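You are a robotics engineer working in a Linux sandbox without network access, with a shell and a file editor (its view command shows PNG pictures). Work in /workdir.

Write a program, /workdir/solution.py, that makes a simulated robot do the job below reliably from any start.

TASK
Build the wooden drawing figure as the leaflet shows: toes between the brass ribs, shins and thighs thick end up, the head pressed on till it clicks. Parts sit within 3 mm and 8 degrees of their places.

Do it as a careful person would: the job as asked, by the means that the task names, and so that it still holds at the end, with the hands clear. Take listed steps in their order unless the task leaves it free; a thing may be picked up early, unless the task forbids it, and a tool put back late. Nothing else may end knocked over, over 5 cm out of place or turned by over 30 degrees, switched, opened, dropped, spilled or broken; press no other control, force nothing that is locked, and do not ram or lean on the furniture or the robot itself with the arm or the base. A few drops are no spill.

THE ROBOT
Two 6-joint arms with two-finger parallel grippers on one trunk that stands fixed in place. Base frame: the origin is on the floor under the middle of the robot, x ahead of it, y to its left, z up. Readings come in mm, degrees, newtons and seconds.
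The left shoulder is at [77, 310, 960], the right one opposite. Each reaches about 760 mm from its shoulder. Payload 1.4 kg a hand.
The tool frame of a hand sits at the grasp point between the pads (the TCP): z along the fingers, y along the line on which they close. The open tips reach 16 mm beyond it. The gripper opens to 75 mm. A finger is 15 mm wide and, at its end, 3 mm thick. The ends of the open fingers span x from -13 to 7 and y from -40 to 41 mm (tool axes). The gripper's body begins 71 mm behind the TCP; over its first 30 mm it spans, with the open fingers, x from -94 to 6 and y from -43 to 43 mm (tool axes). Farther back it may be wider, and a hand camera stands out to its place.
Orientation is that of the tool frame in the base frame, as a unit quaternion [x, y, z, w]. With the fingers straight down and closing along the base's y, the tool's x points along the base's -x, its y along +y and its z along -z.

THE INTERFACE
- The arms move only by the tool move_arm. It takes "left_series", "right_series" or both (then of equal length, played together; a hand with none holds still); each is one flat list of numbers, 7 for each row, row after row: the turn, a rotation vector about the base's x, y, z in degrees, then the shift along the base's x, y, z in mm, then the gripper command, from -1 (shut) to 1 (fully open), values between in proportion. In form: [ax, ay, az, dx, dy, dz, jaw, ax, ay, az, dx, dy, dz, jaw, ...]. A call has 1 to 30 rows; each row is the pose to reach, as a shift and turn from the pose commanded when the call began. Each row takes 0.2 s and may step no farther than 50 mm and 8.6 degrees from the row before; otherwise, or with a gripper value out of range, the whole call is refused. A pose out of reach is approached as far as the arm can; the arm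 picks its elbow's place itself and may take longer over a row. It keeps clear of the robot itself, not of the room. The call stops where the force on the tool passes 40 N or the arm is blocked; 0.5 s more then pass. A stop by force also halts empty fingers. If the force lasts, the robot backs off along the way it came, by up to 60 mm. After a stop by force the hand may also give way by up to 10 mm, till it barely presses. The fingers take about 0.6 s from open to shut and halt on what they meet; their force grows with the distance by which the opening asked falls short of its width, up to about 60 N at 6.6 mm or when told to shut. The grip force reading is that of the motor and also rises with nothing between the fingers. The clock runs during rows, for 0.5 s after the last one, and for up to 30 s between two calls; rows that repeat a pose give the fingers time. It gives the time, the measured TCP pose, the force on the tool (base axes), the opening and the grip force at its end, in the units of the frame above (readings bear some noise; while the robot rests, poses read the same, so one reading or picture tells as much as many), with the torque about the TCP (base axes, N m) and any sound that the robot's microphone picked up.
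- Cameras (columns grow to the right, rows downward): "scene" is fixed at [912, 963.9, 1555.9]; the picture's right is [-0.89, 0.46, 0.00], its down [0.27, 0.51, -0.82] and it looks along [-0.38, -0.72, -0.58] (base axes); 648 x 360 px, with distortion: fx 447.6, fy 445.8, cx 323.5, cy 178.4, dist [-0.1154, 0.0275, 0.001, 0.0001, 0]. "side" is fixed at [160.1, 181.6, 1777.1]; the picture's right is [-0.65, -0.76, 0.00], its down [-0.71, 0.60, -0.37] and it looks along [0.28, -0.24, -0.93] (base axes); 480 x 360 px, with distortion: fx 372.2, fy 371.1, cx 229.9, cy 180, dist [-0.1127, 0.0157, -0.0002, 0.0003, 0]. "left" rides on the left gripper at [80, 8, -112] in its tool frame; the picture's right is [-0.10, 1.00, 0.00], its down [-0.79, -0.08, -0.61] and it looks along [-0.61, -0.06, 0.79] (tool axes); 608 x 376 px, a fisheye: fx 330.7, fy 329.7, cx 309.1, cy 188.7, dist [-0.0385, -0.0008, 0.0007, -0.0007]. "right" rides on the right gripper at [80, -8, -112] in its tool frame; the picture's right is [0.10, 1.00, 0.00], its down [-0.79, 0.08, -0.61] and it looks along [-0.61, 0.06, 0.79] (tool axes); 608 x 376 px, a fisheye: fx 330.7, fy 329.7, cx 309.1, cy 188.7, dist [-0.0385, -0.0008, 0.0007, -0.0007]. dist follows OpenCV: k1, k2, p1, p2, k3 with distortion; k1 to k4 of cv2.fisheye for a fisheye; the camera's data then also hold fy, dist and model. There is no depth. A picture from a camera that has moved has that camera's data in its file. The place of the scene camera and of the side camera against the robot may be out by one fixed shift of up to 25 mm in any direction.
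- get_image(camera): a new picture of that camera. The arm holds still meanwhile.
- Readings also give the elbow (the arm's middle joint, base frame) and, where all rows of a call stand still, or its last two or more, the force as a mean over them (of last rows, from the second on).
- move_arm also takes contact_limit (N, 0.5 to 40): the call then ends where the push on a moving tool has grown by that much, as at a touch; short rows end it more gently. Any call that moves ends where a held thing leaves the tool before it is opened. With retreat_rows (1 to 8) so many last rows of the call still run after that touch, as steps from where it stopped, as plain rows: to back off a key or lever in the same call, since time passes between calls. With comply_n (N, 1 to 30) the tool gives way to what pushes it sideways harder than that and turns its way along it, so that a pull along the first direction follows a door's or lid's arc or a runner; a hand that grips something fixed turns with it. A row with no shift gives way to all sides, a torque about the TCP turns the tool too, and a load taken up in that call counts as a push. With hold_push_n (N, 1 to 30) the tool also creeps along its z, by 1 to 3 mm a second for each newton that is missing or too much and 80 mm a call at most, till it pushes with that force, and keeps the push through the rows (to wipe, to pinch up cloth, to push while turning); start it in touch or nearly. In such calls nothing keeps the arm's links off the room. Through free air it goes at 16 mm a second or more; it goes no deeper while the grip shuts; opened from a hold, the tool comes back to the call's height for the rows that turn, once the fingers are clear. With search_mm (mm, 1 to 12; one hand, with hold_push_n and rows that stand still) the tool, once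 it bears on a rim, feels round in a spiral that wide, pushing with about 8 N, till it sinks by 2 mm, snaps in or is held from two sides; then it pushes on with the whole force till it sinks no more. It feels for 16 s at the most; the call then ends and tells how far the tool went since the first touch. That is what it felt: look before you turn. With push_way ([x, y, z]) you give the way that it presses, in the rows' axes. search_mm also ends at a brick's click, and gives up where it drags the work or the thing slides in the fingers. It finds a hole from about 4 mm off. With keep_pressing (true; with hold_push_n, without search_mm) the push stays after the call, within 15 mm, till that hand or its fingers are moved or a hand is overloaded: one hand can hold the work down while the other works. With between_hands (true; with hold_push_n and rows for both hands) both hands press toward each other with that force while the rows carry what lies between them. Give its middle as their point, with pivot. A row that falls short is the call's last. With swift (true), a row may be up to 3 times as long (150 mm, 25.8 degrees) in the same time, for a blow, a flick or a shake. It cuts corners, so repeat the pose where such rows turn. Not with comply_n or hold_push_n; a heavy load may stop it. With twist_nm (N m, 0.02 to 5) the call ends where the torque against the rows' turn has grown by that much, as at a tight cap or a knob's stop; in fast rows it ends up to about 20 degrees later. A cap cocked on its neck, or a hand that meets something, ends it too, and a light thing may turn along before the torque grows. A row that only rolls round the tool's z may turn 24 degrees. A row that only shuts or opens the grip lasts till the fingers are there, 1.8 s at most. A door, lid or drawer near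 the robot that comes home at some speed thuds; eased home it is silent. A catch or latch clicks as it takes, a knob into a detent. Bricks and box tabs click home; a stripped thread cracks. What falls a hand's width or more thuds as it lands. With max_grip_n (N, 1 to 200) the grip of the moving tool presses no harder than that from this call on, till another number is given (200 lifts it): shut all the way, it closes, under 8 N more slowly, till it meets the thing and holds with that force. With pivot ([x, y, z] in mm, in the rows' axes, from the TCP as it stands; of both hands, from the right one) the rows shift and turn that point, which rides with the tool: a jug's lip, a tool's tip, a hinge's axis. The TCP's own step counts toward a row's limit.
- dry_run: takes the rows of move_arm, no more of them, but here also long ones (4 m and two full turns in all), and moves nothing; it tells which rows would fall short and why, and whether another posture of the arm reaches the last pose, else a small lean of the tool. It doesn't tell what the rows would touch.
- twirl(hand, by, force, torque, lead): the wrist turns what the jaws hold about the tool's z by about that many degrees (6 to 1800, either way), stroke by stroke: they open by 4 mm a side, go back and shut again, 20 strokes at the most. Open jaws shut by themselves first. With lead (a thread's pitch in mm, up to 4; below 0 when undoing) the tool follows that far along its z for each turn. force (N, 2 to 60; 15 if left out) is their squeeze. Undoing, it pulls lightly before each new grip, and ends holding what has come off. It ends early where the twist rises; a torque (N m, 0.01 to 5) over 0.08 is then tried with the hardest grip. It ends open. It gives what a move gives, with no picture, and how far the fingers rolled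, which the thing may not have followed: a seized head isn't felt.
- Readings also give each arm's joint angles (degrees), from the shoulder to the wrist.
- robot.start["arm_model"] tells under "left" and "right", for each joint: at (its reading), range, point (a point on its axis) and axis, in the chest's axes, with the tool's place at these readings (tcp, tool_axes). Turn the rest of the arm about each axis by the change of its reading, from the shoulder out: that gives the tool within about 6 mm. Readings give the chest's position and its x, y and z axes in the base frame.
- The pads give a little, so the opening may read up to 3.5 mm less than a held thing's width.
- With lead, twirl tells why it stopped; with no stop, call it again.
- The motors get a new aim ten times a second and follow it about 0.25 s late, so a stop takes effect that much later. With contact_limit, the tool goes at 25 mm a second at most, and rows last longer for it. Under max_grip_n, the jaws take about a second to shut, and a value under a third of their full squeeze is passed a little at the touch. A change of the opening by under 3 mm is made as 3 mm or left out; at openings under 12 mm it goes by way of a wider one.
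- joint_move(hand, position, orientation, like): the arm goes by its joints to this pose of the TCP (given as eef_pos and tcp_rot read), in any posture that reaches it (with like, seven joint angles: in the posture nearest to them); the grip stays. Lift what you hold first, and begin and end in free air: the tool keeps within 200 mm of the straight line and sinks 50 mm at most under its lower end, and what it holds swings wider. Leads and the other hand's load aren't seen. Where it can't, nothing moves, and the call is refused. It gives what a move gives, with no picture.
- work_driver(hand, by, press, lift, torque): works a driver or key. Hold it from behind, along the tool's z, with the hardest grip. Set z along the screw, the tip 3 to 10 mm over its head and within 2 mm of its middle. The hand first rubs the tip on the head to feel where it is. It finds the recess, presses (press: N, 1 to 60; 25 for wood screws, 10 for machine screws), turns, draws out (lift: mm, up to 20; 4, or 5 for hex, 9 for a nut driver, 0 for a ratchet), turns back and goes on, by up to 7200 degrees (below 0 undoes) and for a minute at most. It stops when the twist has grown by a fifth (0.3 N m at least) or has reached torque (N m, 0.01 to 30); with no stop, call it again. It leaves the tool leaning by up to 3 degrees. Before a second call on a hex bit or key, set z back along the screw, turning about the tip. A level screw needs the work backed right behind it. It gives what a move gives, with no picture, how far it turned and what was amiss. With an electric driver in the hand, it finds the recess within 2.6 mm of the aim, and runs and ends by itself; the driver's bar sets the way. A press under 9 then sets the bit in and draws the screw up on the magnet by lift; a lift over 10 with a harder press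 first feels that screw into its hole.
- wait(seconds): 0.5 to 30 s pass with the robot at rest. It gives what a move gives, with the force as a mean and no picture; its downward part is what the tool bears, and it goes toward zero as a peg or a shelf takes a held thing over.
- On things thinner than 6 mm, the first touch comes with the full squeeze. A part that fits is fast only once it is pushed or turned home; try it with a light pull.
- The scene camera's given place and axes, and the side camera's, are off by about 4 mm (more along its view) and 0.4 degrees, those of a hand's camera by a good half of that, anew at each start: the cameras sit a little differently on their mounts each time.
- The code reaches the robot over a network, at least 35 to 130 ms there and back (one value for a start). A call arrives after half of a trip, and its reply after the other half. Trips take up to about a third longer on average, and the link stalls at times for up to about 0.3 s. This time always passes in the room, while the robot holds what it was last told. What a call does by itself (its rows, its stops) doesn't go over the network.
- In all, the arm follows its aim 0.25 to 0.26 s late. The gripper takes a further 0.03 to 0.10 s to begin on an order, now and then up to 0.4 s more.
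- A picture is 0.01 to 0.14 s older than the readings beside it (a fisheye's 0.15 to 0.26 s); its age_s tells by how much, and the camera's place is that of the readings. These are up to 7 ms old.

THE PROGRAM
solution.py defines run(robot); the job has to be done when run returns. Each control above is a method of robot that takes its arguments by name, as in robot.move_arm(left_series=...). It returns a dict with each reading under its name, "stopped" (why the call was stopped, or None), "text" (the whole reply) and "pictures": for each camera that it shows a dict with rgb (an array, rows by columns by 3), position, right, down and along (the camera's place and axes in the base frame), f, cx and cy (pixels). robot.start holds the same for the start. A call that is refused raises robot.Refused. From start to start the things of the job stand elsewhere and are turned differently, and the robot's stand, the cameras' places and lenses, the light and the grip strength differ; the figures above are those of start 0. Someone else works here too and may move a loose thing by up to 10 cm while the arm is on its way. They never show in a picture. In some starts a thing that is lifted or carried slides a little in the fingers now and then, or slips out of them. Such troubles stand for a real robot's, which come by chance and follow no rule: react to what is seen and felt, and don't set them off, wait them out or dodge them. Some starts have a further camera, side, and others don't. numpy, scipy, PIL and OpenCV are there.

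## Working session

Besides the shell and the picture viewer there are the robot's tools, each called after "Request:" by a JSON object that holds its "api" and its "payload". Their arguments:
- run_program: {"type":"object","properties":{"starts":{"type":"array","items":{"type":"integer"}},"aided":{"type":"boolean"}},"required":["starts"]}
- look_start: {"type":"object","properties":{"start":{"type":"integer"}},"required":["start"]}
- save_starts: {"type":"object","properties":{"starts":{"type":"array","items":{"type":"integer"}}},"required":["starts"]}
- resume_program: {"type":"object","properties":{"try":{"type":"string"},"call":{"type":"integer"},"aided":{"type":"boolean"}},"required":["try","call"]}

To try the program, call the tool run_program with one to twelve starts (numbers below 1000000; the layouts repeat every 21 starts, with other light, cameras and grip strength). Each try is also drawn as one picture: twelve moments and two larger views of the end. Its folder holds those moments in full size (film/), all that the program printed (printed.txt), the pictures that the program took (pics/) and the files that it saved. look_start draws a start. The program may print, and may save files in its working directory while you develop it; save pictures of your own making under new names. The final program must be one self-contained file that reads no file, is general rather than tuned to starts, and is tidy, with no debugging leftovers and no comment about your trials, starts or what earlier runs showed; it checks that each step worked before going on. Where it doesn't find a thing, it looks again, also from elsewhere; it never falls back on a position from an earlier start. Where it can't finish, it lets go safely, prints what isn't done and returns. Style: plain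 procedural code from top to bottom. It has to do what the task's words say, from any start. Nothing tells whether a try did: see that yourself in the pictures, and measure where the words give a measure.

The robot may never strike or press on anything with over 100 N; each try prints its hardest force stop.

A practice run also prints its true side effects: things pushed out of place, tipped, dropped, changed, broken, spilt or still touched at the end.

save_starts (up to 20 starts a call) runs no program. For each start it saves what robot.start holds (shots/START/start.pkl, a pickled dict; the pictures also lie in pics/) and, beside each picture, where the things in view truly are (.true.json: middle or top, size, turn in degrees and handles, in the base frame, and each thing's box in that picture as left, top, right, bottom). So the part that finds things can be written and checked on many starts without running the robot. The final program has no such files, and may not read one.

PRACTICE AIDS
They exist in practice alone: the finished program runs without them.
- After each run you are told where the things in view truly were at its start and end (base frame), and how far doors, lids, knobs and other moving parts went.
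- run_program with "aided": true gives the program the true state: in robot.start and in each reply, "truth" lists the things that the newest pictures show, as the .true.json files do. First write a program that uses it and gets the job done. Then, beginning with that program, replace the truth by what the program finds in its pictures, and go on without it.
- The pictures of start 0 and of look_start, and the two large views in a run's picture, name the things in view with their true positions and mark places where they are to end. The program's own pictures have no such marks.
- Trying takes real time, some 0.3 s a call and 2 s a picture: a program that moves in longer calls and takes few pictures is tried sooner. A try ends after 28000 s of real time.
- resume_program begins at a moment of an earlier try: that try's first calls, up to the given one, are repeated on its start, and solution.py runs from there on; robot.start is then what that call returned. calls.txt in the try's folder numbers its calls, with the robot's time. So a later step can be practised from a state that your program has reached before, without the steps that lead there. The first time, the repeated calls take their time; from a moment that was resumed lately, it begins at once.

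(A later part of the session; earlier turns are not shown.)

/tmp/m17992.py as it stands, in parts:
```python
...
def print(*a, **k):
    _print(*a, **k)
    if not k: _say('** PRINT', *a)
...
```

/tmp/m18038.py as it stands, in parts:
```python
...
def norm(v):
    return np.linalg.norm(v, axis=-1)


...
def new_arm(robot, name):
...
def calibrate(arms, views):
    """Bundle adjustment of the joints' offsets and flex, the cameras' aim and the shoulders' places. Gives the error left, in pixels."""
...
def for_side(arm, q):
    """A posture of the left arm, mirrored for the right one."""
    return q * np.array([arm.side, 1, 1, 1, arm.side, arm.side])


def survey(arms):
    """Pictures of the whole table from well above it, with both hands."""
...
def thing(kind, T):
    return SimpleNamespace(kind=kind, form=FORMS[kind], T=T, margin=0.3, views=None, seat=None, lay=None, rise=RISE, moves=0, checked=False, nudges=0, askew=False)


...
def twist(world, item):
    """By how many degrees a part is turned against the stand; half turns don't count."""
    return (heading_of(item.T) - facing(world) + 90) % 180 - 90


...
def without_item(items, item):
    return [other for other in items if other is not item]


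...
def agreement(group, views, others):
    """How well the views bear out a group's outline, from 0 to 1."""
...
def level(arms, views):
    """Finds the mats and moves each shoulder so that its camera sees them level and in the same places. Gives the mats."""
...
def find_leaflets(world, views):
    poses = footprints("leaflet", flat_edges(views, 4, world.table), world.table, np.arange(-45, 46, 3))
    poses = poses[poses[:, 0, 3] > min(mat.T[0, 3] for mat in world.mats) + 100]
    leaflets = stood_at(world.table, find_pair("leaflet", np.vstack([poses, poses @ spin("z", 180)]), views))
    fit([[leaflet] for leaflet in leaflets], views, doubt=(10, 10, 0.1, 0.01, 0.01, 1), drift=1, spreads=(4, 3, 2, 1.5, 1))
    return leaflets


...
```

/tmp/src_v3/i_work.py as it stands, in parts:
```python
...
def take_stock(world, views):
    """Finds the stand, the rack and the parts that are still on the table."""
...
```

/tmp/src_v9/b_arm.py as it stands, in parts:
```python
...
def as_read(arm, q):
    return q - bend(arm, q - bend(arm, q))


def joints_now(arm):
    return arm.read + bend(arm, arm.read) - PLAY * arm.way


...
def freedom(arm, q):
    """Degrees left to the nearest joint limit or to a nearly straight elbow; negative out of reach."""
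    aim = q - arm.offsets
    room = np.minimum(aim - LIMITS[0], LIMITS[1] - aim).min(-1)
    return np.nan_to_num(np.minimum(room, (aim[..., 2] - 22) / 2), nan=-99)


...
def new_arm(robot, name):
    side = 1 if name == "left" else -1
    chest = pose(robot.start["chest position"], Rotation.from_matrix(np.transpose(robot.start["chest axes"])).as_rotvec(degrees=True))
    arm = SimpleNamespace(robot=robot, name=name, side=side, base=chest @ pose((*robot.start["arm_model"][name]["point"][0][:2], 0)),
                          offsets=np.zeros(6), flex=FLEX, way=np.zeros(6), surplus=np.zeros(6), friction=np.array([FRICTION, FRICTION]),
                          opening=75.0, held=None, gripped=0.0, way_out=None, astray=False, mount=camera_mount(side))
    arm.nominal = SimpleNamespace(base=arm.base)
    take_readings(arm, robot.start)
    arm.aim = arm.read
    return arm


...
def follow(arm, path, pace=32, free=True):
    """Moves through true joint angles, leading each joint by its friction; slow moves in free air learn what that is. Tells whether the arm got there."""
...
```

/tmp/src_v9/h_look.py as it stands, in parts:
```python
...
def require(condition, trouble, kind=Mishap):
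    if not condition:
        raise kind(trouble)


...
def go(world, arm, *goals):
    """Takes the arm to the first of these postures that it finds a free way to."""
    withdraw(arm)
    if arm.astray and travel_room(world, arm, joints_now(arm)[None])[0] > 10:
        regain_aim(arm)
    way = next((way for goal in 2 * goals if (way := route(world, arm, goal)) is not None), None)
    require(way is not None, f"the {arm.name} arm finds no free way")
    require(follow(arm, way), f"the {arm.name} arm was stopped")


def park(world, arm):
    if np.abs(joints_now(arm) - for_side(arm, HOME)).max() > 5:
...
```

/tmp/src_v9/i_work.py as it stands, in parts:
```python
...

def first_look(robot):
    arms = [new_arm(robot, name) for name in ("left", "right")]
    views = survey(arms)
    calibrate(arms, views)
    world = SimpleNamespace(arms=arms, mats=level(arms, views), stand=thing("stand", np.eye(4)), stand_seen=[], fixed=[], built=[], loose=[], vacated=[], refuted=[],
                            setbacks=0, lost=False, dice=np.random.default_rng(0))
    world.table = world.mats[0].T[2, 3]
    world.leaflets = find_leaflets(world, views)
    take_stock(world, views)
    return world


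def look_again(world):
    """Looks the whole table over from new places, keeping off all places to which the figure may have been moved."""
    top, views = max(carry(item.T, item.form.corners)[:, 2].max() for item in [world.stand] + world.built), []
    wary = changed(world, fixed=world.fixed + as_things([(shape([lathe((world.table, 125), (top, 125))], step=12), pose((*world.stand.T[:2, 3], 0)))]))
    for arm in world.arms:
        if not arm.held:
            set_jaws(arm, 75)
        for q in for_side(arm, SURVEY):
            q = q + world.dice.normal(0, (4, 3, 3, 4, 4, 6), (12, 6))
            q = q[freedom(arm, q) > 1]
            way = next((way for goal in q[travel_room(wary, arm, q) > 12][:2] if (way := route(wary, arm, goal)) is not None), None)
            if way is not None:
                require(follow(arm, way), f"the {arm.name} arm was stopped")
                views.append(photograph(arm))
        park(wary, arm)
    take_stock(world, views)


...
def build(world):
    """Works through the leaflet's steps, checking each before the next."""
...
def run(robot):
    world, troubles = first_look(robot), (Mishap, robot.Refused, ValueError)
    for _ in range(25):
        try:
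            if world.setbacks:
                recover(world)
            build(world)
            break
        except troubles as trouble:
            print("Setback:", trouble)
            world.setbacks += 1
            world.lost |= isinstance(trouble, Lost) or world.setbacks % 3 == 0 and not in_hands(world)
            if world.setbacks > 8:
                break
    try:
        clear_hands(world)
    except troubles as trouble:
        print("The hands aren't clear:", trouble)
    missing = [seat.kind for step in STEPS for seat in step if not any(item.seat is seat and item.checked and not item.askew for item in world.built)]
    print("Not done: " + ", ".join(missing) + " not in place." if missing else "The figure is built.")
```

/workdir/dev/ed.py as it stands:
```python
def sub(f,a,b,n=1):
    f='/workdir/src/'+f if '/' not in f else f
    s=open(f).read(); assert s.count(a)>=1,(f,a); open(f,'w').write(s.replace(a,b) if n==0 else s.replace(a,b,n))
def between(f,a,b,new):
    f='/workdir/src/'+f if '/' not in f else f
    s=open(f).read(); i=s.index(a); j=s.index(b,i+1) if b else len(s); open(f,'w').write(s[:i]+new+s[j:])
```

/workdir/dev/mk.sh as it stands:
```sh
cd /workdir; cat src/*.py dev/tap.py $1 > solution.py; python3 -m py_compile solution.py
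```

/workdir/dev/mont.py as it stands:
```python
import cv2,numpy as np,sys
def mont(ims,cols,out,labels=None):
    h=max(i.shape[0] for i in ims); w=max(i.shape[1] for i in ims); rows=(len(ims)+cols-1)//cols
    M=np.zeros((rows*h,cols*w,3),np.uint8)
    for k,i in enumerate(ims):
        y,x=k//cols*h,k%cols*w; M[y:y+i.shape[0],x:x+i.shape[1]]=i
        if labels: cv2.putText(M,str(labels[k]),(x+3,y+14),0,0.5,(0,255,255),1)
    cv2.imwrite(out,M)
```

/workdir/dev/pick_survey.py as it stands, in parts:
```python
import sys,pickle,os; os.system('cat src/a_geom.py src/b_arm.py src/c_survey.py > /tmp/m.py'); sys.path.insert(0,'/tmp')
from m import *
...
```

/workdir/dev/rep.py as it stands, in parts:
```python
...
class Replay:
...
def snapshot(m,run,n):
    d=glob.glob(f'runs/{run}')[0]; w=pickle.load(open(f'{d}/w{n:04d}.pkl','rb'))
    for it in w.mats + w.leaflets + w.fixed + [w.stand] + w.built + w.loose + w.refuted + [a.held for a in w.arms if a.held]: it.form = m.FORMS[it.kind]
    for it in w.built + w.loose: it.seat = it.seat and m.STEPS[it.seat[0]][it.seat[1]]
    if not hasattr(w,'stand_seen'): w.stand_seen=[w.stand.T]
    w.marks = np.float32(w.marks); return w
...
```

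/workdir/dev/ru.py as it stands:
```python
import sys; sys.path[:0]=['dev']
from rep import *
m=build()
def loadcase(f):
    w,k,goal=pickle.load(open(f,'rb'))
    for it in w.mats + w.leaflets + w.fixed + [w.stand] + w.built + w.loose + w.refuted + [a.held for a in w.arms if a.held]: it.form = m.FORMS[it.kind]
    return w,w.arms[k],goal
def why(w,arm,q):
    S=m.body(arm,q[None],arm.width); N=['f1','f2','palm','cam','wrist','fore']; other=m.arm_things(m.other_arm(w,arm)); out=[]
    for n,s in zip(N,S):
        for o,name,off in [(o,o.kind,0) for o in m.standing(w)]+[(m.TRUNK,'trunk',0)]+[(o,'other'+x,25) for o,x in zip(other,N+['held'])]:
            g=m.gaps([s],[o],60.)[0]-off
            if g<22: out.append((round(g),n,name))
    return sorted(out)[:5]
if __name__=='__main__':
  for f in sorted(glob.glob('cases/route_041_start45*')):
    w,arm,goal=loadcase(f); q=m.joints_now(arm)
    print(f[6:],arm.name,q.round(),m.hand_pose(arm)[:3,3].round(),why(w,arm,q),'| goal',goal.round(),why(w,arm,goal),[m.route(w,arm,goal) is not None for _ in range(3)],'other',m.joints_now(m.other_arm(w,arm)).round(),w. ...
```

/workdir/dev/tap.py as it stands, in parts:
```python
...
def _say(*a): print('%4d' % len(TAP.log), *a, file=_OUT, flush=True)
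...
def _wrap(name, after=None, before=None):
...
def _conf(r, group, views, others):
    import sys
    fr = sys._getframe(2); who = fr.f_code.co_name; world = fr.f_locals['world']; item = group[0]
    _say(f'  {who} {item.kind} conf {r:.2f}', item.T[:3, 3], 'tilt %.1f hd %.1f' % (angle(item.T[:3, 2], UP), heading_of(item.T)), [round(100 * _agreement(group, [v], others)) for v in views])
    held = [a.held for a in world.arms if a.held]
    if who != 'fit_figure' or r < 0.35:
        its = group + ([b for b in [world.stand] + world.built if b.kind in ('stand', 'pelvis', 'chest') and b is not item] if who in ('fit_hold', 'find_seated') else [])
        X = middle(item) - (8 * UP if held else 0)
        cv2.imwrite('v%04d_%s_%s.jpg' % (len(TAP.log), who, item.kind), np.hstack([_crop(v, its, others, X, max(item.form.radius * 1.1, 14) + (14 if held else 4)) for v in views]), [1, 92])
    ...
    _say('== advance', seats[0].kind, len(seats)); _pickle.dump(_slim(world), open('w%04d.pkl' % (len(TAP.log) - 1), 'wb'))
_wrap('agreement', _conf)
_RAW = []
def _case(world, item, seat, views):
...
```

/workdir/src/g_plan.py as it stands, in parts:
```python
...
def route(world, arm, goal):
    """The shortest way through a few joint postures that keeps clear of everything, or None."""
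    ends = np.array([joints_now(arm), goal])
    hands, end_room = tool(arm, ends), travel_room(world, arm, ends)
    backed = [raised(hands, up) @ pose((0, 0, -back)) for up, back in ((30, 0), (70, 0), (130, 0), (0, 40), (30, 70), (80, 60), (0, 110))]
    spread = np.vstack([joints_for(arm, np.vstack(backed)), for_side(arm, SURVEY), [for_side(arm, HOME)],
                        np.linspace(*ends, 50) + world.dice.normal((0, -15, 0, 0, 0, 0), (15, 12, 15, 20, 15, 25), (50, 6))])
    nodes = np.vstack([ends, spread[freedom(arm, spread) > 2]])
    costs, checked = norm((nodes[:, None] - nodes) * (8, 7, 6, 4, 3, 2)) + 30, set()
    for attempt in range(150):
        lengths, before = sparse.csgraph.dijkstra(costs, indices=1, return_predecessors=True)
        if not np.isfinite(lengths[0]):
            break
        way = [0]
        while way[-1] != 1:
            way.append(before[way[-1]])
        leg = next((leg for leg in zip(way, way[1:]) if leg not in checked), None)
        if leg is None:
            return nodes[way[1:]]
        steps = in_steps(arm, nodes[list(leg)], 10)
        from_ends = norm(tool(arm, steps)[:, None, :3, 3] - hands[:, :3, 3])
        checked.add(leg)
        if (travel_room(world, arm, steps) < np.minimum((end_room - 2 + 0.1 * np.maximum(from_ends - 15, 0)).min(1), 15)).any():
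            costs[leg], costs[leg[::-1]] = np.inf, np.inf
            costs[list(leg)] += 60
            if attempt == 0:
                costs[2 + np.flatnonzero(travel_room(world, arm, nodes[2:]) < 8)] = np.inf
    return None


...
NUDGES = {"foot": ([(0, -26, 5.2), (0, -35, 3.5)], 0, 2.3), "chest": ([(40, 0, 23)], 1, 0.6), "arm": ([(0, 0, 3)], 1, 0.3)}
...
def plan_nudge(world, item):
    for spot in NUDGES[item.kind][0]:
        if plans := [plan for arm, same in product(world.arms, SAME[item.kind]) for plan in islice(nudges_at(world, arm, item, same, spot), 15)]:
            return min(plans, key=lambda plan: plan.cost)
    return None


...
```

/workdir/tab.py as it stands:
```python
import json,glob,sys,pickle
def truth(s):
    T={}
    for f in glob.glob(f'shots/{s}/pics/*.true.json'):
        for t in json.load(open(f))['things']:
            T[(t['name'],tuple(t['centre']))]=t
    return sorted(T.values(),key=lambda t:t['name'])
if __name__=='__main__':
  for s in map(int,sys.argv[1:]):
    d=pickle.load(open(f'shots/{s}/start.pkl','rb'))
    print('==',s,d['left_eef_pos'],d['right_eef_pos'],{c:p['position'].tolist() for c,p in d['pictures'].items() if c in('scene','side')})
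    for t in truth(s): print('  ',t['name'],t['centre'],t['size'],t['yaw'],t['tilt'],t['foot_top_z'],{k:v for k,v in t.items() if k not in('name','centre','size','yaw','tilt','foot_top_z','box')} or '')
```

```bash
cd /workdir && python3 - <<'E'
import sys; sys.path.insert(0,'dev')
from ed import *
sub('src/g_plan.py','''    """The shortest way through a few joint postures that keeps clear of everything, or None."""''','''    """The shortest way through a few joint postures that keeps clear of everything, or None. The way that the arm came by is favoured."""''')
sub('src/g_plan.py','''    nodes = np.vstack([ends, spread[freedom(arm, spread) > 2]])
    costs, checked = norm((nodes[:, None] - nodes) * (8, 7, 6, 4, 3, 2)) + 30, set()
''','''    nodes, back = np.vstack([ends, *arm.came_by, spread[freedom(arm, spread) > 2]]), np.r_[0, 2:len(arm.came_by) + 2]
    costs, checked = norm((nodes[:, None] - nodes) * (8, 7, 6, 4, 3, 2)) + 30, set()
    costs[back[1:], back[:-1]] *= 0.7
''')
sub('src/h_look.py','''    require(follow(arm, way), f"the {arm.name} arm was stopped")


def park''','''    arm.came_by = [*way[-2::-1], joints_now(arm), *arm.came_by][:10]
    require(follow(arm, way), f"the {arm.name} arm was stopped")


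def park''')
sub('src/b_arm.py','''way_out=None, astray''','''way_out=None, came_by=[], astray''')
E
cat > dev/rv.py <<'E'
import sys; sys.path[:0]=['dev']
from ru import *
w,arm,goal=loadcase('cases/route_041_start45_632_3.pkl'); res=[]
for a in w.arms: a.came_by=[]
m.follow=lambda arm,way: setattr(arm,'read',m.as_read(arm,way[-1])) or True
home=arm.read
for s in range(12):
    arm.read=home; arm.came_by=[]; w.dice=np.random.default_rng(s)
    try: m.go(w,arm,goal,goal)
    except m.Mishap: continue
    keep=arm.came_by; r1=m.route(w,arm,m.for_side(arm,m.HOME)); arm.came_by=[]; r0=m.route(w,arm,m.for_side(arm,m.HOME))
    print(s,len(keep),r1 is not None,r0 is not None,flush=True)
E
python3 dev/rv.py
```

```text
4 2 True False
5 2 True False
6 3 True True
9 2 True False
10 2 True False
```

```bash
cd /workdir && cat src/c_survey.py; sed -n 1,40p src/a_geom.py
```

```text
# ---------------------------------------------------------------- the hand's shape, pictures and self-calibration

def finger(side):
    stations = [box(xs, (0, side * thick), [z]) for z, xs, thick in [(16, (-4.5, 6), 2.3), (0, (-18, 6.3), 5.3), (-25, (-37, 6), 13), (-60, (-89, 8.5), 26)]]
    return shape([np.vstack(stations[:3]), np.vstack(stations[2:])], step=3, crisp=False)


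FINGERS = {side: finger(side) for side in (-1, 1)}
PALM = shape([box((-100, 9), (-48, 48), (-90, -58)), lathe((-190, 32), (-90, 32), at=(-44, 0, 0), sides=8)], step=6)
CAMERA = shape([box((-12, 12), (-12, 12), (-23, 1)), np.vstack([box((-6, 6), [0], (-18, -4)), box((-14, 14), [70], (36, 50))])], step=5)  # in its own frame
FINGER_RIM = np.array([(-34.9, 0, -28.7), (-22.7, 0, -8.7), (-11.4, 0, 7.3), (-3.7, 0, 14.8), (4.7, 0.3, 16),
                       (5.7, 2.6, 17), (5.7, 5.3, 3.3), (5.7, 7.2, -8.7), (5.7, 13.5, -24.7)])


def hand_solids(T, opening):
    across = np.multiply.outer(opening, (0, 0.5, 0))
    return [(FINGERS[side], T @ pose(side * across)) for side in (-1, 1)] + [(PALM, T @ pose(0 * across))]


def photograph(arm):
    take_readings(arm, arm.robot.wait(seconds=0.5))
    picture = arm.robot.get_image(camera=arm.name)["pictures"][arm.name]
    T = tool(arm.nominal, arm.read)
    T[:3, :3] = Rotation.from_matrix(np.transpose([picture[k] for k in ("right", "down", "along")])).as_matrix() @ camera_mount(arm.side)[:3, :3].T
    shades = tones(picture["rgb"])
    view = SimpleNamespace(arm=arm, read=joints_for(arm.nominal, T), slack=-PLAY * arm.way, width=arm.width, rgb=picture["rgb"], tones=shades, edges=edge_field(shades),
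                           fields={}, known=[], other_hand=[], f=np.array([picture["f"], picture["fy"]]), centre=np.array([picture["cx"], picture["cy"]]), dist=picture["dist"])
    place_view(view)
    view.free = open_pixels(view)
    return view


def place_view(view, jitter=0):
    view.joints = view.read + bend(view.arm, view.read) + view.slack + jitter
    view.hand = tool(view.arm, view.joints)
    view.T = view.hand @ view.arm.mount


def open_pixels(view):
    """The mask of the pixels that the camera's own hand leaves free."""
    height, width = view.rgb.shape[:2]
    pixels = np.stack(np.meshgrid(np.arange(1.5, width, 4), np.arange(1.5, height, 4)), -1)
    far = carry(view.arm.mount, 400 * bearings(view, pixels).reshape(-1, 3))
    hidden = (norm(pixels - view.centre) > 325).ravel()
    for form, T in hand_solids(np.eye(4), view.width):
        hidden |= hidden_by(form, carry(inv(T), far), carry(inv(T), view.arm.mount[:3, 3]), 3)
    return cv2.resize(np.uint8(~hidden).reshape(pixels.shape[:2]), (width, height), interpolation=cv2.INTER_NEAREST)


def find_mount(arm, views):
    """Shifts the camera on the hand till the fingers' outline lies where its pictures show it."""
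    lens = SimpleNamespace(T=arm.mount, f=views[0].f, centre=views[0].centre, dist=views[0].dist)
    rim = np.vstack([np.linspace(a, b, 7)[1:-1] for a, b in zip(FINGER_RIM, FINGER_RIM[1:])]) + (0, views[0].width / 2, 0)
    rim, along = [np.vstack([v, v * (1, -1, 1)]) for v in (rim, np.repeat(unit(np.diff(FINGER_RIM, axis=0)), 5, 0))]
    normals = unit((project(lens, rim + along) - project(lens, rim))[:, ::-1] * (1, -1))
    shifts = lattice(*[np.arange(-12, 12.1, 0.75)] * 3)
    field = blurred(np.mean([view.edges for view in views], 0), 1.5)
    shift = shifts[np.argmax([edge_match(field, project(lens, rim + some), normals).sum(1) for some in np.split(shifts[:, None], 33)])]
    for spread in (2, 1.5, 1, 1):
        offsets, weights = np.median([nearest_edges(view, project(lens, rim + shift), normals, spread) for view in views], 0)
        rates = pixel_rates(lens, rim + shift, normals)
        shift = shift + np.linalg.solve(rates.T * weights @ rates, rates.T * weights @ offsets)
    arm.mount = pose(-shift) @ arm.mount


def matches(a, b):
    likeness = a.marks @ b.marks.T
    i, j = np.arange(len(likeness)), likeness.argmax(1)
    second, best = np.sqrt(2.00001 - 2 * np.partition(likeness, -2, axis=1)[:, -2:]).T
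    across = unit(np.cross(b.T[:3, 3] - a.T[:3, 3], a.rays @ a.T[:3, :3].T))
    good = (likeness.argmax(0)[j] == i) & (best < 0.8 * second) & (np.abs((across * (b.rays[j] @ b.T[:3, :3].T)).sum(1)) < 0.2)
    i, j = i[good], j[good]
    agreed = cv2.findEssentialMat(a.rays[i, :2] / a.rays[i, 2:], b.rays[j, :2] / b.rays[j, 2:], np.eye(3), cv2.RANSAC, 0.99, 0.004)[1] if len(i) > 15 else None
    return np.c_[i, j][agreed.ravel() > 0] if agreed is not None and agreed.sum() >= 15 else np.zeros((0, 2), int)


def landmarks(views):
    """Features seen in three views or more. For each sighting: the view, the landmark and the ray."""
    for view in views:
        spots, marks = cv2.SIFT_create(contrastThreshold=0.015).detectAndCompute(cv2.cvtColor(view.rgb, cv2.COLOR_RGB2GRAY), view.free)
        view.marks, view.rays = np.sqrt(marks / marks.sum(1, keepdims=True)), bearings(view, np.array([spot.pt for spot in spots]) - 0.25)
    first = np.cumsum([0] + [len(view.rays) for view in views])
    pairs = np.vstack([matches(a, b) + first[[m, n]] for m, a in enumerate(views) for n, b in enumerate(views[:m]) if a.T[:3, 2] @ b.T[:3, 2] > 0.5])
    track = sparse.csgraph.connected_components(sparse.coo_matrix((np.ones(len(pairs)), pairs.T), shape=(first[-1],) * 2), directed=False)[1]
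    seen_in = np.repeat(np.arange(len(views)), np.diff(first))
    count = np.bincount(track)
    good = ((count >= 3) & (count == np.bincount(np.unique(np.c_[track, seen_in], axis=0)[:, 0])))[track]
    return seen_in[good], np.unique(track[good], return_inverse=True)[1], np.vstack([view.rays for view in views])[good]


def blocks(values, columns):
    return sparse.bsr_matrix((values, columns, np.arange(len(values) + 1))).tocsr()


def summed(values, groups):
    total = np.zeros((groups.max() + 1,) + values.shape[1:])
    np.add.at(total, groups, values)
    return total


def calibrate(arms, views):
    """Bundle adjustment of the joints' offsets and flex, the cameras' aim and the shoulders' places. Gives the error left, in pixels."""
    for arm in arms:
        find_mount(arm, [view for view in views if view.arm is arm])
    for view in views:
        view.free = open_pixels(view)
    seen_in, mark, rays = landmarks(views)
    fixings = [(arm.base, arm.mount) for arm in arms]
    spread = np.r_[np.tile(np.r_[1, 1, 3, 3, 3, 3, 0.3 * FLEX + 1e-4, 0.25, 0.25, 0.25, 8, 8, 8], 2), np.full(6 * len(views), 0.05)]
    x, places = np.zeros(len(spread)), None
    for turn in range(20):
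        for arm, (base, mount), own in zip(arms, fixings, x[:36].reshape(2, 18)):
            arm.offsets, arm.flex, arm.mount, arm.base = own[:6], FLEX + own[6:12], pose(turn=own[12:15]) @ mount, pose(own[15:]) @ base
        rates = np.zeros((len(views), 6, len(x)))
        for k, view in enumerate(views):
            place_view(view, x[36 + 6 * k:42 + 6 * k])
            twists, axes = levers(links(view.arm, view.joints), view.T[:3, 3]), view.hand[:3, :3].T
            swings = np.c_[np.cross(axes, view.T[:3, 3] - view.hand[:3, 3]) * np.pi / 180, axes]
            own = 18 * (view.arm is arms[1])
            rates[k, :, own:own + 18] = np.vstack([twists, twists * loads(view.arm, view.read)[:, None], swings, np.eye(3, 6)]).T
            rates[k, :, 36 + 6 * k:42 + 6 * k] = twists.T
        rates = rates.reshape(-1, len(x))
        cameras = np.array([view.T for view in views])[seen_in]
        eyes, seen = cameras[:, :3, 3], (cameras[:, :3, :3] @ rays[..., None])[..., 0]
        if places is None:
            across = 1.0001 * np.eye(3) - seen[:, :, None] * seen[:, None]
            places = np.linalg.solve(summed(across, mark), summed(across @ (eyes + 1000 * seen)[..., None], mark))[..., 0]
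        way, far = unit(places[mark] - eyes), norm(places[mark] - eyes)
        errors = norm(way - seen) * views[0].f[0]
        weights = 800 / np.hypot(1, errors / max(0.7, 25 * 0.65 ** turn))
        by_place = (np.eye(3) - way[:, :, None] * way[:, None]) * (weights / far)[:, None, None]
        by_camera = np.concatenate([-by_place, np.cross(np.eye(3), seen[:, None]) * np.radians(weights)[:, None, None]], 2)
        A, B, misfit = blocks(by_place, mark), blocks(by_camera, seen_in), ((way - seen) * weights[:, None]).ravel()
        slack = blocks(np.linalg.inv(summed(by_place @ by_place + np.eye(3) * 10 / far[:, None, None] ** 2, mark)), np.arange(len(places)))
        B.resize(A.shape[0], len(rates))
        shared = B.T @ A @ slack
        normal = rates.T @ (B.T @ B - shared @ (A.T @ B)).toarray() @ rates + np.diag(spread ** -2)
        change = -np.linalg.solve(normal, rates.T @ (B.T @ misfit - shared @ (A.T @ misfit)) + x / spread ** 2)
        x = x + change
        places = places - (slack @ (A.T @ (misfit + B @ (rates @ change)))).reshape(-1, 3)
    return np.median(errors)


HOME = np.array([50, 0, 100, 70, 0, 0.0])
SURVEY = np.array([(34, 6, 104, 54, 34, 61), (-5, 9, 98, 52, 13, 12), (-21, 13, 101, 37, 42, 52), (-33, 9, 109, 14, 8, 9),
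                   (-32, -34, 130, 63, -2, -23), (-26, -16, 121, 64, 1, -24), (-25, 11, 102, 66, -24, 101), (-35, 44, 40, 74, 11, 49),
                   (-24, 48, 37, 79, -1, 7), (-17, 43, 39, 82, 10, 50), (19, 44, 40, 83, -2, 66), (26, 36, 53, 76, 6, 101),
                   (63, 9, 97, 79, 34, 83), (60, 8, 96, 78, 16, 62)])


def for_side(arm, q):
    """A posture of the left arm, mirrored for the right one."""
    return q * np.array([arm.side, 1, 1, 1, arm.side, arm.side])


def survey(arms):
    """Pictures of the whole table from well above it, with both hands."""
    views = []
    for arm in arms:
        follow(arm, [for_side(arm, HOME)])
    for arm in arms:
        for q in SURVEY:
            follow(arm, [for_side(arm, q)])
            views.append(photograph(arm))
        follow(arm, [for_side(arm, HOME)])
    return views
from contextlib import suppress
from functools import cache
from itertools import islice, product
from types import SimpleNamespace

import cv2
import numpy as np
from scipy import ndimage, sparse
from scipy.spatial import ConvexHull
from scipy.spatial.transform import Rotation


# ---------------------------------------------------------------- poses (4 x 4, mm and degrees)

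UP = np.array([0.0, 0.0, 1.0])


def changed(record, **changes):
    return SimpleNamespace(**vars(record) | changes)


def unit(v):
    return v / (np.linalg.norm(v, axis=-1, keepdims=True) + 1e-12)


def pose(place=(0, 0, 0), turn=(0, 0, 0)):
    """A pose from a place and a rotation vector; either may be a stack."""
    place, turn = np.broadcast_arrays(np.array(place, float), np.array(turn, float))
    T = np.zeros(place.shape[:-1] + (4, 4))
    T[..., :3, :3] = Rotation.from_rotvec(turn.reshape(-1, 3), degrees=True).as_matrix().reshape(T[..., :3, :3].shape)
    T[..., :3, 3] = place
    T[..., 3, 3] = 1
    return T


def spin(axis, angle):
    return pose(turn=np.multiply.outer(np.array(angle, float), np.eye(3)["xyz".index(axis)]))


def raised(T, height):
```

```bash
cd /workdir && python3 - <<'E'
import sys; sys.path.insert(0,'dev')
from ed import *
between('src/i_work.py','def first_look(robot):','def look_again(world):','''def first_look(arms):
    """Surveys the table, learns from the pictures how the arms truly move, and takes stock."""
    views = survey(arms)
    require(calibrate(arms, views) < 2, "the pictures of the table don't agree")
    world = SimpleNamespace(arms=arms, mats=level(arms, views), stand=thing("stand", np.eye(4)), stand_seen=[], fixed=[], built=[], loose=[], vacated=[],
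                            refuted=[], setbacks=0, lost=False, dice=np.random.default_rng(0))
    world.table = world.mats[0].T[2, 3]
    world.leaflets = find_leaflets(world, views)
    require(min(agreement([item], views, []) for item in world.mats + world.leaflets) > 0.2, "the mats and the leaflets aren't found")
    take_stock(world, views)
    return world


''')
sub('src/i_work.py','''    world, troubles = first_look(robot), (Mishap, robot.Refused, ValueError)
    for _ in range(25):''','''    arms, troubles = [new_arm(robot, name) for name in ("left", "right")], (Mishap, robot.Refused, ValueError)
    for _ in range(3):
        try:
            world = first_look(arms)
            break
        except troubles as trouble:
            print("Setback:", trouble)
    else:
        print("Not done: nothing is built, as the things on the table aren't found.")
        return
    for _ in range(25):''')
sub('dev/tap.py',"""    fr = sys._getframe(2); who = fr.f_code.co_name; world""","""    fr = sys._getframe(2); who = fr.f_code.co_name
    if who in ('first_look', '<genexpr>'): return _say('  first', group[0].kind, round(r, 2))
    world""")
sub('dev/tap.py',"_wrap('agreement', _conf)","_wrap('agreement', _conf)\n_wrap('calibrate', lambda r, *a: _say('  calibration', round(r, 2)))")
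E
sed -n '/^def first_look/,/^def look_again/p' src/i_work.py; sh dev/mk.sh && rm -rf /tmp/src_v10 && cp -r src /tmp/src_v10 && cat > dev/fl.py <<'E'
import sys; sys.path[:0]=['dev']
from rep import *
m=build(); R=Replay(sys.argv[1]); arms=[m.new_arm(R,n) for n in('left','right')]
c=m.calibrate; m.calibrate=lambda *a:(r:=c(*a),print('cal',r))[0]
g=m.agreement; m.agreement=lambda *a:(r:=g(*a),print(a[0][0].kind,round(r,2),end='; '))[0]
w=m.first_look(arms); print([(i.kind,round(getattr(i,'score',0))) for i in w.loose])
E
python3 dev/fl.py 041_start46 & python3 dev/fl.py 038_start18; wait
```

```text
def first_look(arms):
    """Surveys the table, learns from the pictures how the arms truly move, and takes stock."""
    views = survey(arms)
    require(calibrate(arms, views) < 2, "the pictures of the table don't agree")
    world = SimpleNamespace(arms=arms, mats=level(arms, views), stand=thing("stand", np.eye(4)), stand_seen=[], fixed=[], built=[], loose=[], vacated=[],
                            refuted=[], setbacks=0, lost=False, dice=np.random.default_rng(0))
    world.table = world.mats[0].T[2, 3]
    world.leaflets = find_leaflets(world, views)
    require(min(agreement([item], views, []) for item in world.mats + world.leaflets) > 0.2, "the mats and the leaflets aren't found")
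    take_stock(world, views)
    return world


def look_again(world):
cal 0.2311281948374098
mat 0.64; mat 0.63; leaflet 0.52; leaflet 0.55; stand 0.6; stand 0.09; [('arm', 0), ('arm', 0), ('ball', 19), ('ball', 11), ('ball', 10), ('ball', 6), ('chest', 75), ('foot', 31), ('foot', 24), ('head', 25), ('pelvis', 51), ('shin', 31), ('shin', 24), ('thigh', 44), ('thigh', 43), ('waist', 26)]
cal 0.22246904701174225
mat 0.66; mat 0.53; leaflet 0.49; leaflet 0.56; stand 0.46; stand 0.14; [('arm', 0), ('arm', 0), ('ball', 10), ('ball', 10), ('ball', 8), ('ball', 7), ('chest', 34), ('foot', 16), ('foot', 8), ('head', 15), ('pelvis', 47), ('shin', 26), ('shin', 22), ('thigh', 35), ('thigh', 25), ('waist', 15)]
```

Request:
{"api": "run_program", "payload": {"starts": [67,54,55,57,59]}}

```text
start 67: the program ran to its end; ended at 895 s after 420 calls; force stops 0; side effects: none; picture: runs/042_start67/film.png
truly, at the start (base frame, mm): figure stand middle [465.0, -86.0, 817.0], turned -116.0 degrees; wooden foot middle [282.0, -224.0, 738.0], turned -43.0 degrees; wooden foot middle [452.0, 33.0, 742.0], turned 91.0 degrees; wooden shin middle [361.0, 144.0, 759.0], turned -93.0 degrees; wooden shin middle [447.0, 243.0, 759.0], turned 11.0 degrees; small joint ball middle [469.0, 86.0, 745.0], turned 8.0 degrees; small joint ball middle [415.0, 318.0, 739.0], turned 137.0 degrees; wooden thigh middle [500.0, 136.0, 766.0], turned -93.0 degrees; wooden thigh middle [364.0, 204.0, 766.0], turned -93.0 degrees; small joint ball middle [341.0, -66.0, 736.0], turned 70.0 degrees; small joint ball middle [327.0, 135.0, 745.0], turned -85.0 degrees; wooden pelvis middle [279.0, -370.0, 781.0], turned -172.0 degrees; large waist ball middle [294.0, -152.0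, 738.0], turned -124.0 degrees; wooden chest middle [362.0, -382.0, 768.0], turned 118.0 degrees; wooden arm middle [490.0, -382.0, 811.0], turned -90.0 degrees; wooden arm middle [490.0, -328.0, 811.0], turned 90.0 degrees
truly, at the end (base frame, mm): figure stand middle [465.0, -86.0, 817.0], turned -116.0 degrees; wooden foot middle [446.0, -97.0, 756.0], turned -115.0 degrees; wooden foot middle [460.0, -73.0, 758.0], turned -77.0 degrees; wooden shin middle [361.0, 144.0, 759.0], turned -93.0 degrees; wooden shin middle [447.0, 243.0, 759.0], turned 11.0 degrees; small joint ball middle [469.0, 86.0, 745.0], turned 8.0 degrees; small joint ball middle [415.0, 318.0, 739.0], turned 137.0 degrees; wooden thigh middle [500.0, 136.0, 766.0], turned -93.0 degrees; wooden thigh middle [364.0, 204.0, 766.0], turned -93.0 degrees; small joint ball middle [341.0, -66.0, 736.0], turned 70.0 degrees; small joint ball middle [327.0, 135.0, 745.0], turned -85.0 degrees; wooden pelvis middle [279.0, -370.0, 781.0], turned -172.0 degrees; large waist ball middle [294.0, -152.0, 738.0], turned -124.0 degrees; wooden chest middle [362.0, -382.0, 768.0], turned 118.0 degrees; wooden arm middle [490.0, -382.0, 811.0], turned -90.0 degrees; wooden arm middle [490.0, -328.0, 811.0], turned 90.0 degrees
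Setback: the foot doesn't sit right
Setback: no grip gets a foot to its place
Setback: no grip gets a foot to its place
Setback: no grip gets a foot to its place
Setback: no grip gets a foot to its place
Setback: no grip gets a foot to its place
Setback: no grip gets a foot to its place
Setback: no grip gets a foot to its place
Setback: no grip gets a foot to its place
Not done: foot, shin, shin, ball, ball, thigh, thigh, ball, ball, pelvis, waist, chest, arm, arm, head not in place.

start 54: the program ran to its end; ended at 2644 s after 1118 calls; force stops 0; side effects: none; picture: runs/042_start54/film.png
truly, at the start (base frame, mm): figure stand middle [470.0, -29.0, 817.0], turned 85.0 degrees; wooden foot middle [529.0, 416.0, 738.0], turned -174.0 degrees; wooden foot middle [510.0, 217.0, 747.0], turned -2.0 degrees; wooden shin middle [460.0, 185.0, 759.0], turned -90.0 degrees; wooden shin middle [530.0, 305.0, 759.0], turned -90.0 degrees; small joint ball middle [407.0, 178.0, 739.0], turned -180.0 degrees; small joint ball middle [371.0, 22.0, 736.0], turned -56.0 degrees; wooden thigh middle [596.0, 169.0, 766.0], turned 44.0 degrees; wooden thigh middle [460.0, 245.0, 766.0], turned -90.0 degrees; small joint ball middle [388.0, 358.0, 736.0], turned 166.0 degrees; small joint ball middle [594.0, 50.0, 736.0], turned -125.0 degrees; wooden pelvis middle [372.0, -260.0, 739.0], turned -111.0 degrees; large waist ball middle [579.0, -198.0, 747.0], turned 50.0 degrees; wooden chest middle [483.0, -495.0, 759.0], turned 172.0 degrees; wooden arm middle [622.0, -331.0, 811.0], turned -90.0 degrees; wooden arm middle [622.0, -276.0, 811.0], turned 90.0 degrees
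truly, at the end (base frame, mm): figure stand middle [470.0, -29.0, 817.0], turned 85.0 degrees; wooden foot middle [481.0, -48.0, 756.0], turned 84.0 degrees; wooden foot middle [485.0, -13.0, 756.0], turned 83.0 degrees; wooden shin middle [472.0, -11.0, 784.0], turned -143.0 degrees; wooden shin middle [468.0, -47.0, 784.0], turned -66.0 degrees; small joint ball middle [468.0, -47.0, 878.0], turned 160.0 degrees; small joint ball middle [472.0, -10.0, 811.0], turned -91.0 degrees; wooden thigh middle [467.0, -47.0, 845.0], turned -40.0 degrees; wooden thigh middle [472.0, -11.0, 845.0], turned -162.0 degrees; small joint ball middle [469.0, -47.0, 811.0], turned 104.0 degrees; small joint ball middle [471.0, -10.0, 878.0], turned -147.0 degrees; wooden pelvis middle [469.0, -29.0, 935.0], turned -96.0 degrees; large waist ball middle [470.0, -30.0, 920.0], turned 94.0 degrees; wooden chest middle [469.0, -30.0, 957.0], turned -95.0 degrees; wooden arm middle [465.0, -78.0, 916.0], turned -95.0 degrees; wooden arm middle [474.0, 19.0, 916.0], turned 85.0 degrees
The figure is built.

start 55: the program ran to its end; ended at 2574 s after 1142 calls; force stops 0; side effects: none; picture: runs/042_start55/film.png
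truly, at the start (base frame, mm): figure stand middle [598.0, 48.0, 817.0], turned -98.0 degrees; wooden foot middle [466.0, 492.0, 738.0], turned 166.0 degrees; wooden foot middle [521.0, 322.0, 747.0], turned -67.0 degrees; wooden shin middle [469.0, 267.0, 759.0], turned -86.0 degrees; wooden shin middle [520.0, 407.0, 759.0], turned -32.0 degrees; small joint ball middle [404.0, 7.0, 736.0], turned -33.0 degrees; small joint ball middle [436.0, 251.0, 745.0], turned 50.0 degrees; wooden thigh middle [603.0, 294.0, 766.0], turned 28.0 degrees; wooden thigh middle [465.0, 327.0, 766.0], turned -86.0 degrees; small joint ball middle [386.0, 142.0, 736.0], turned 108.0 degrees; small joint ball middle [649.0, 191.0, 745.0], turned 29.0 degrees; wooden pelvis middle [475.0, 92.0, 781.0], turned 47.0 degrees; large waist ball middle [577.0, -316.0, 743.0], turned -24.0 degrees; wooden chest middle [469.0, -123.0, 768.0], turned -83.0 degrees; wooden arm middle [544.0, -237.0, 811.0], turned -94.0 degrees; wooden arm middle [547.0, -183.0, 811.0], turned 86.0 degrees
truly, at the end (base frame, mm): figure stand middle [598.0, 48.0, 817.0], turned -98.0 degrees; wooden foot middle [582.0, 33.0, 756.0], turned -99.0 degrees; wooden foot middle [587.0, 68.0, 756.0], turned -98.0 degrees; wooden shin middle [601.0, 67.0, 784.0], turned -140.0 degrees; wooden shin middle [596.0, 31.0, 784.0], turned -24.0 degrees; small joint ball middle [596.0, 31.0, 811.0], turned -5.0 degrees; small joint ball middle [601.0, 66.0, 811.0], turned -22.0 degrees; wooden thigh middle [596.0, 30.0, 845.0], turned 37.0 degrees; wooden thigh middle [600.0, 67.0, 845.0], turned -63.0 degrees; small joint ball middle [600.0, 66.0, 878.0], turned 148.0 degrees; wooden pelvis middle [598.0, 48.0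, 935.0], turned 82.0 degrees; large waist ball middle [598.0, 47.0, 920.0], turned 94.0 degrees; wooden chest middle [598.0, 49.0, 957.0], turned -100.0 degrees; wooden arm middle [590.0, 1.0, 916.0], turned -100.0 degrees; wooden arm middle [606.0, 96.0, 916.0], turned 80.0 degrees; wooden head middle [598.0, 48.0, 1005.0], turned -94.0 degrees
The figure is built.

start 57: the program ran to its end; ended at 2951 s after 1258 calls; force stops 0; side effects: none; picture: runs/042_start57/film.png
truly, at the start (base frame, mm): figure stand middle [494.0, -53.0, 817.0], turned -176.0 degrees; wooden foot middle [373.0, -110.0, 738.0], turned 170.0 degrees; wooden foot middle [466.0, 324.0, 738.0], turned -44.0 degrees; wooden shin middle [460.0, 135.0, 759.0], turned -90.0 degrees; wooden shin middle [530.0, 255.0, 759.0], turned -90.0 degrees; small joint ball middle [516.0, 330.0, 736.0], turned -24.0 degrees; small joint ball middle [382.0, 63.0, 736.0], turned 138.0 degrees; wooden thigh middle [591.0, 126.0, 766.0], turned -137.0 degrees; wooden thigh middle [460.0, 195.0, 766.0], turned -90.0 degrees; small joint ball middle [623.0, 337.0, 736.0], turned -138.0 degrees; small joint ball middle [375.0, 287.0, 736.0], turned -36.0 degrees; wooden pelvis middle [450.0, -312.0, 790.0], turned 89.0 degrees; large waist ball middle [435.0, -182.0, 738.0], turned 56.0 degrees; wooden chest middle [618.0, -503.0, 759.0], turned 72.0 degrees; wooden arm middle [590.0, -382.0, 811.0], turned -90.0 degrees; wooden arm middle [590.0, -328.0, 811.0], turned 90.0 degrees
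truly, at the end (base frame, mm): figure stand middle [494.0, -53.0, 817.0], turned -176.0 degrees; wooden foot middle [511.0, -38.0, 756.0], turned -176.0 degrees; wooden foot middle [474.0, -41.0, 756.0], turned -175.0 degrees; wooden shin middle [476.0, -54.0, 784.0], turned -97.0 degrees; wooden shin middle [512.0, -52.0, 784.0], turned 156.0 degrees; small joint ball middle [512.0, -52.0, 811.0], turned 5.0 degrees; small joint ball middle [512.0, -52.0, 878.0], turned 121.0 degrees; wooden thigh middle [512.0, -51.0, 845.0], turned -116.0 degrees; wooden thigh middle [476.0, -55.0, 845.0], turned -157.0 degrees; small joint ball middle [475.0, -54.0, 878.0], turned 169.0 degrees; small joint ball middle [476.0, -55.0, 811.0], turned -12.0 degrees; wooden pelvis middle [494.0, -53.0, 935.0], turned -175.0 degrees; large waist ball middle [493.0, -53.0, 920.0], turned 11.0 degrees; wooden chest middle [494.0, -53.0, 957.0], turned 6.0 degrees; wooden arm middle [542.0, -48.0, 916.0], turned 6.0 degrees; wooden arm middle [446.0, -58.0, 916.0], turned -174.0 degrees
The figure is built.

start 59: the program ran to its end; ended at 2785 s after 1159 calls; force stops 0; side effects: none; picture: runs/042_start59/film.png
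truly, at the start (base frame, mm): figure stand middle [462.0, 15.0, 817.0], turned 109.0 degrees; wooden foot middle [330.0, -94.0, 738.0], turned -95.0 degrees; wooden foot middle [551.0, 442.0, 738.0], turned -110.0 degrees; wooden shin middle [420.0, 234.0, 759.0], turned -92.0 degrees; wooden shin middle [498.0, 327.0, 759.0], turned 167.0 degrees; small joint ball middle [537.0, 155.0, 745.0], turned -4.0 degrees; small joint ball middle [598.0, 292.0, 745.0], turned -138.0 degrees; wooden thigh middle [553.0, 243.0, 766.0], turned -124.0 degrees; wooden thigh middle [422.0, 294.0, 766.0], turned -92.0 degrees; small joint ball middle [314.0, 166.0, 736.0], turned 163.0 degrees; small joint ball middle [468.0, 436.0, 736.0], turned -100.0 degrees; wooden pelvis middle [429.0, -432.0, 781.0], turned -180.0 degrees; large waist ball middle [343.0, 72.0, 738.0], turned -79.0 degrees; wooden chest middle [390.0, -328.0, 768.0], turned -89.0 degrees; wooden arm middle [545.0, -283.0, 811.0], turned -92.0 degrees; wooden arm middle [547.0, -228.0, 811.0], turned 88.0 degrees
truly, at the end (base frame, mm): figure stand middle [462.0, 15.0, 817.0], turned 109.0 degrees; wooden foot middle [481.0, 3.0, 756.0], turned 112.0 degrees; wooden foot middle [468.0, 36.0, 756.0], turned 109.0 degrees; wooden shin middle [468.0, -1.0, 784.0], turned -123.0 degrees; wooden shin middle [456.0, 32.0, 784.0], turned 168.0 degrees; small joint ball middle [456.0, 32.0, 811.0], turned -19.0 degrees; small joint ball middle [468.0, -2.0, 878.0], turned 173.0 degrees; wooden thigh middle [468.0, -2.0, 845.0], turned 147.0 degrees; wooden thigh middle [456.0, 32.0, 845.0], turned -78.0 degrees; small joint ball middle [468.0, -2.0, 811.0], turned 165.0 degrees; small joint ball middle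 [456.0, 32.0, 878.0], turned -155.0 degrees; wooden pelvis middle [462.0, 15.0, 935.0], turned -69.0 degrees; large waist ball middle [462.0, 14.0, 920.0], turned -91.0 degrees; wooden chest middle [462.0, 14.0, 957.0], turned -70.0 degrees; wooden arm middle [478.0, -31.0, 916.0], turned -70.0 degrees; wooden arm middle [446.0, 60.0, 916.0], turned 110.0 degrees
The figure is built.
```

```bash
cd /workdir; sed -n '/advance foot 1/,$p' runs/042_start67/trace.txt | cut -c1-250 | head -110
```

```text
 142 == advance foot 1
 150   examine foot conf 0.57 [433.5  38.3 732. ] tilt 36.0 hd 92.5 [60, 53]
 150  take foot left pitch 18>18 w 45 stop 0 cost 31.2 REST [309.9   1.9 747.2]
 154   reach_for foot conf 0.54 [433.3  38.6 731.8] tilt 36.0 hd 93.0 [54]
 155    glide to z 762.1 miss [ 0.2 -0.7  0.2]
 156    glide to z 758.1 miss [-1.   1.2 -1.8]
 157    glide to z 754.1 miss [ 1.3 -0.7  0.4]
 158    glide to z 749.1 miss [-0.1 -1.9  1.6]
 160    glide to z 789.1 miss [-0.6  0.8  1. ]
 160   width 43.5
 160  set_down left [309.9   1.9 747.2]
 162    glide to z 757.2 miss [0.1 0.3 0.2]
 163    glide to z 746.2 miss [-0.7  0.4  2.2]
 165    glide to z 787.2 miss [-0.8 -0.5  0.5]
 165 == advance foot 1
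 173   examine foot conf 0.59 [313.8 -10.9 726.8] tilt 0.1 hd -157.4 [58, 58]
 173  take foot right pitch -30>-30 w 18 stop 12 cost 3.3 seat [459.1 -64.8 761.9]
 178   reach_for foot conf 0.65 [313.9 -10.8 726.2] tilt 0.0 hd -157.3 [65]
 179    glide to z 757.4 miss [-1.8 -2.3 -0.9]
 180    glide to z 753.4 miss [ 0.6  2.7 -0.6]
 181    glide to z 749.4 miss [ 0.6  0.1 -1.6]
 182    glide to z 744.4 miss [1.8 3.6 3.1]
 184    glide to z 784.4 miss [-0.1 -0.8  0.3]
 184   width 16.2
 184  thread foot right pitch -30 stop 12
 196   fit_figure stand conf 0.61 [461.6 -87.  726.6] tilt 0.3 hd -116.1 [62, 59, 62]
 196   fit_hold foot conf 0.64 [472.6 -67.9 913.1] tilt 5.3 hd -114.5 [69, 56, 41]
 196   in hand [-0.  -0.6  0.1] [ 5.6 -1.1  0.6] off [ 3.1  1.5 11.5] [ 5.  -1.7  1.8]
 197    glide to z 932.8 miss [ 0.3  0.2 -0.7]
 198    glide to z 928.8 miss [-0.  -0.   0.6]
 199    glide to z 924.8 miss [ 0.2 -0.2  0. ]
 200    glide to z 918.3 miss [-0.6 -0.3  0.2]
 201    glide to z 912.3 miss [-0.1  0.2  0. ]
 210   fit_figure stand conf 0.59 [461.  -85.8 726.3] tilt 0.4 hd -116.8 [67, 53, 53]
 210   fit_hold foot conf 0.52 [470.2 -67.8 891.9] tilt 5.6 hd -113.9 [59, 32, 42]
 210   in hand [ 0.2 -0.5 -0.2] [6.1 0.4 0.9] off [ 1.1  0.9 -9.4] [ 4.8 -2.8  2.4]
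 211    glide to z 896.6 miss [ 1.5 -1.   8.7]
 212    !! None heard: thud
 213    glide to z 936.3 miss [ 0.2  0.6 -1.3]
 220   fit_figure stand conf 0.56 [461.3 -86.5 726.3] tilt 0.1 hd -115.6 [57, 54]
 220   find_seated foot conf 0.66 [468.4 -69.8 745.4] tilt 5.5 hd -76.9 [73, 55]
 227   fit_figure stand conf 0.58 [460.9 -86.3 726.4] tilt 0.2 hd -115.4 [56, 54, 64, 60]
 227   find_seated foot conf 0.53 [467.6 -69.7 745.2] tilt 6.4 hd -77.2 [45, 58]
 227   seated foot h 1.4 twist 39.0 base 0.7 crooked 8.67 facing -116.1
 227 ** PRINT Setback: the foot doesn't sit right
 227 == recover
 231 == advance foot 1
 231 ** PRINT Setback: no grip gets a foot to its place
 231 == recover
 233 == advance foot 1
 233 ** PRINT Setback: no grip gets a foot to its place
 233 == recover
 323   find_stand stand conf 0.57 [461.7 -86.  726.4] tilt 0.2 hd -115.8 [53, 63, 39, 0, 55, 57, 53, 0, 0, 62, 52, 0, 56, 52]
 323   find_stand stand conf 0.57 [460.9 -86.3 726.4] tilt 0.2 hd -115.4 [52, 62, 40, 0, 54, 57, 52, 0, 0, 62, 51, 0, 56, 52]
 323   STOCK 28 [460.9 -86.3 726.4] -115 [('foot', 457, -72, 20), ('arm', 485, -389, 0), ('arm', 485, -321, 0), ('ball', 465, 86, 13), ('ball', 323, 135, 11), ('ball', 336, -67, 10), ('ball', 411, 319, 8), ('chest', 357, -382, 59), ('head', 486, -240
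 323 == advance foot 1
 323 ** PRINT Setback: no grip gets a foot to its place
 323 == recover
 325 == advance foot 1
 325 ** PRINT Setback: no grip gets a foot to its place
 325 == recover
 327 == advance foot 1
 327 ** PRINT Setback: no grip gets a foot to its place
 327 == recover
 417   find_stand stand conf 0.56 [461.4 -85.7 726.4] tilt 0.2 hd -115.8 [52, 61, 36, -1, 56, 53, 66, 0, 60, 60, 57, 0, 48, 53]
 417   find_stand stand conf 0.56 [460.9 -86.3 726.4] tilt 0.2 hd -115.4 [52, 59, 33, 1, 55, 53, 66, 0, 60, 59, 58, 0, 48, 53]
 417   STOCK 28 [460.9 -86.3 726.4] -115 [('foot', 457, -72, 20), ('arm', 485, -389, 0), ('arm', 485, -321, 0), ('ball', 465, 86, 16), ('ball', 323, 136, 11), ('ball', 337, -66, 9), ('ball', 409, 319, 7), ('chest', 357, -381, 57), ('head', 486, -240,
 417 == advance foot 1
 417 ** PRINT Setback: no grip gets a foot to its place
 417 == recover
 419 == advance foot 1
 419 ** PRINT Setback: no grip gets a foot to its place
 419 == recover
 421 == advance foot 1
 421 ** PRINT Setback: no grip gets a foot to its place
 421 ** PRINT Not done: foot, shin, shin, ball, ball, thigh, thigh, ball, ball, pelvis, waist, chest, arm, arm, head not in place.
 421 mem 569
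 421 real 812 cpu 249 {'photograph': 4, 'calibrate': 6, 'search': 99, 'fit': 6, 'agreement': 0, 'take_stock': 146, 'first_look': 72, 'route': 18, 'look': 18, 'plan_move': 35, 'glide': 0, 'take': 1, 'fit_hold': 2, 'sight_in': 10, 'thread': 11, 'advanc
```

```bash
cd /workdir && cat > dev/nu.py <<'E'
import sys; sys.path[:0]=['dev']
from rep import *
m=build()
w=snapshot(m,'042_start67',230)
for a in w.arms: a.came_by=[]
f=[i for i in w.loose if i.seat][0]; w.loose=m.without_item(w.loose,f); w.built.append(f); print(m.twist(w,f))
for sb in (0,3):
  w.setbacks=sb
  for spot in [(0,-26,5.2),(0,-20,7),(0,-15,8),(0,-15,10),(0,-11,9),(0,-11,11)]:
    m.NUDGES['foot']=([spot],0,2.3); t=time.time(); p=m.plan_nudge(w,f); print(sb,spot,p and (p.arm.name,round(p.cost,1),p.start[:3,2],(p.end-p.start)[:3,3]),round(time.time()-t,1),flush=True)
E
python3 dev/nu.py; python3 - <<'E'
import glob,re,numpy as np
R=[]
for f in sorted(glob.glob('/workdir/runs/03[78]*/trace.txt')+glob.glob('/workdir/runs/04*/trace.txt')):
    L=open(f).read().split('\n')
    for i,l in enumerate(L):
        if 'reach_for' in l and 'conf' in l:
            n=int(l[:4]); G=[]; k=i+1
            while 'glide' in L[k] and int(L[k][:4])==n+len(G)+1: G.append([float(x) for x in re.findall(r'-?\d+\.?\d*',L[k].split('miss')[1])]); k+=1
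            if len(G)%3==1: R.append(G[-1])
R=np.array(R); n=np.linalg.norm(R,axis=1); print(len(R),np.percentile(n,[50,75,90,95,99]),R.mean(0),R.std(0),np.percentile(R[:,2],[1,5,50,95,99]))
E
```

```text
38.970316625381656
0 (0, -26, 5.2) None 10.4
0 (0, -20, 7) None 10.3
0 (0, -15, 8) None 9.5
0 (0, -15, 10) None 9.6
0 (0, -11, 9) None 10.2
0 (0, -11, 11) None 8.9
3 (0, -26, 5.2) None 10.2
3 (0, -20, 7) None 10.7
3 (0, -15, 8) None 11.9
3 (0, -15, 10) None 12.6
3 (0, -11, 9) None 11.6
3 (0, -11, 11) None 10.0
405 [1.36381817 1.97989899 2.77956817 3.68610508 5.09167896] [ 0.06716049 -0.03185185  0.40469136] [1.14474994 0.8422473  1.32845504] [-2.2   -1.4    0.3    2.56   4.184]
```

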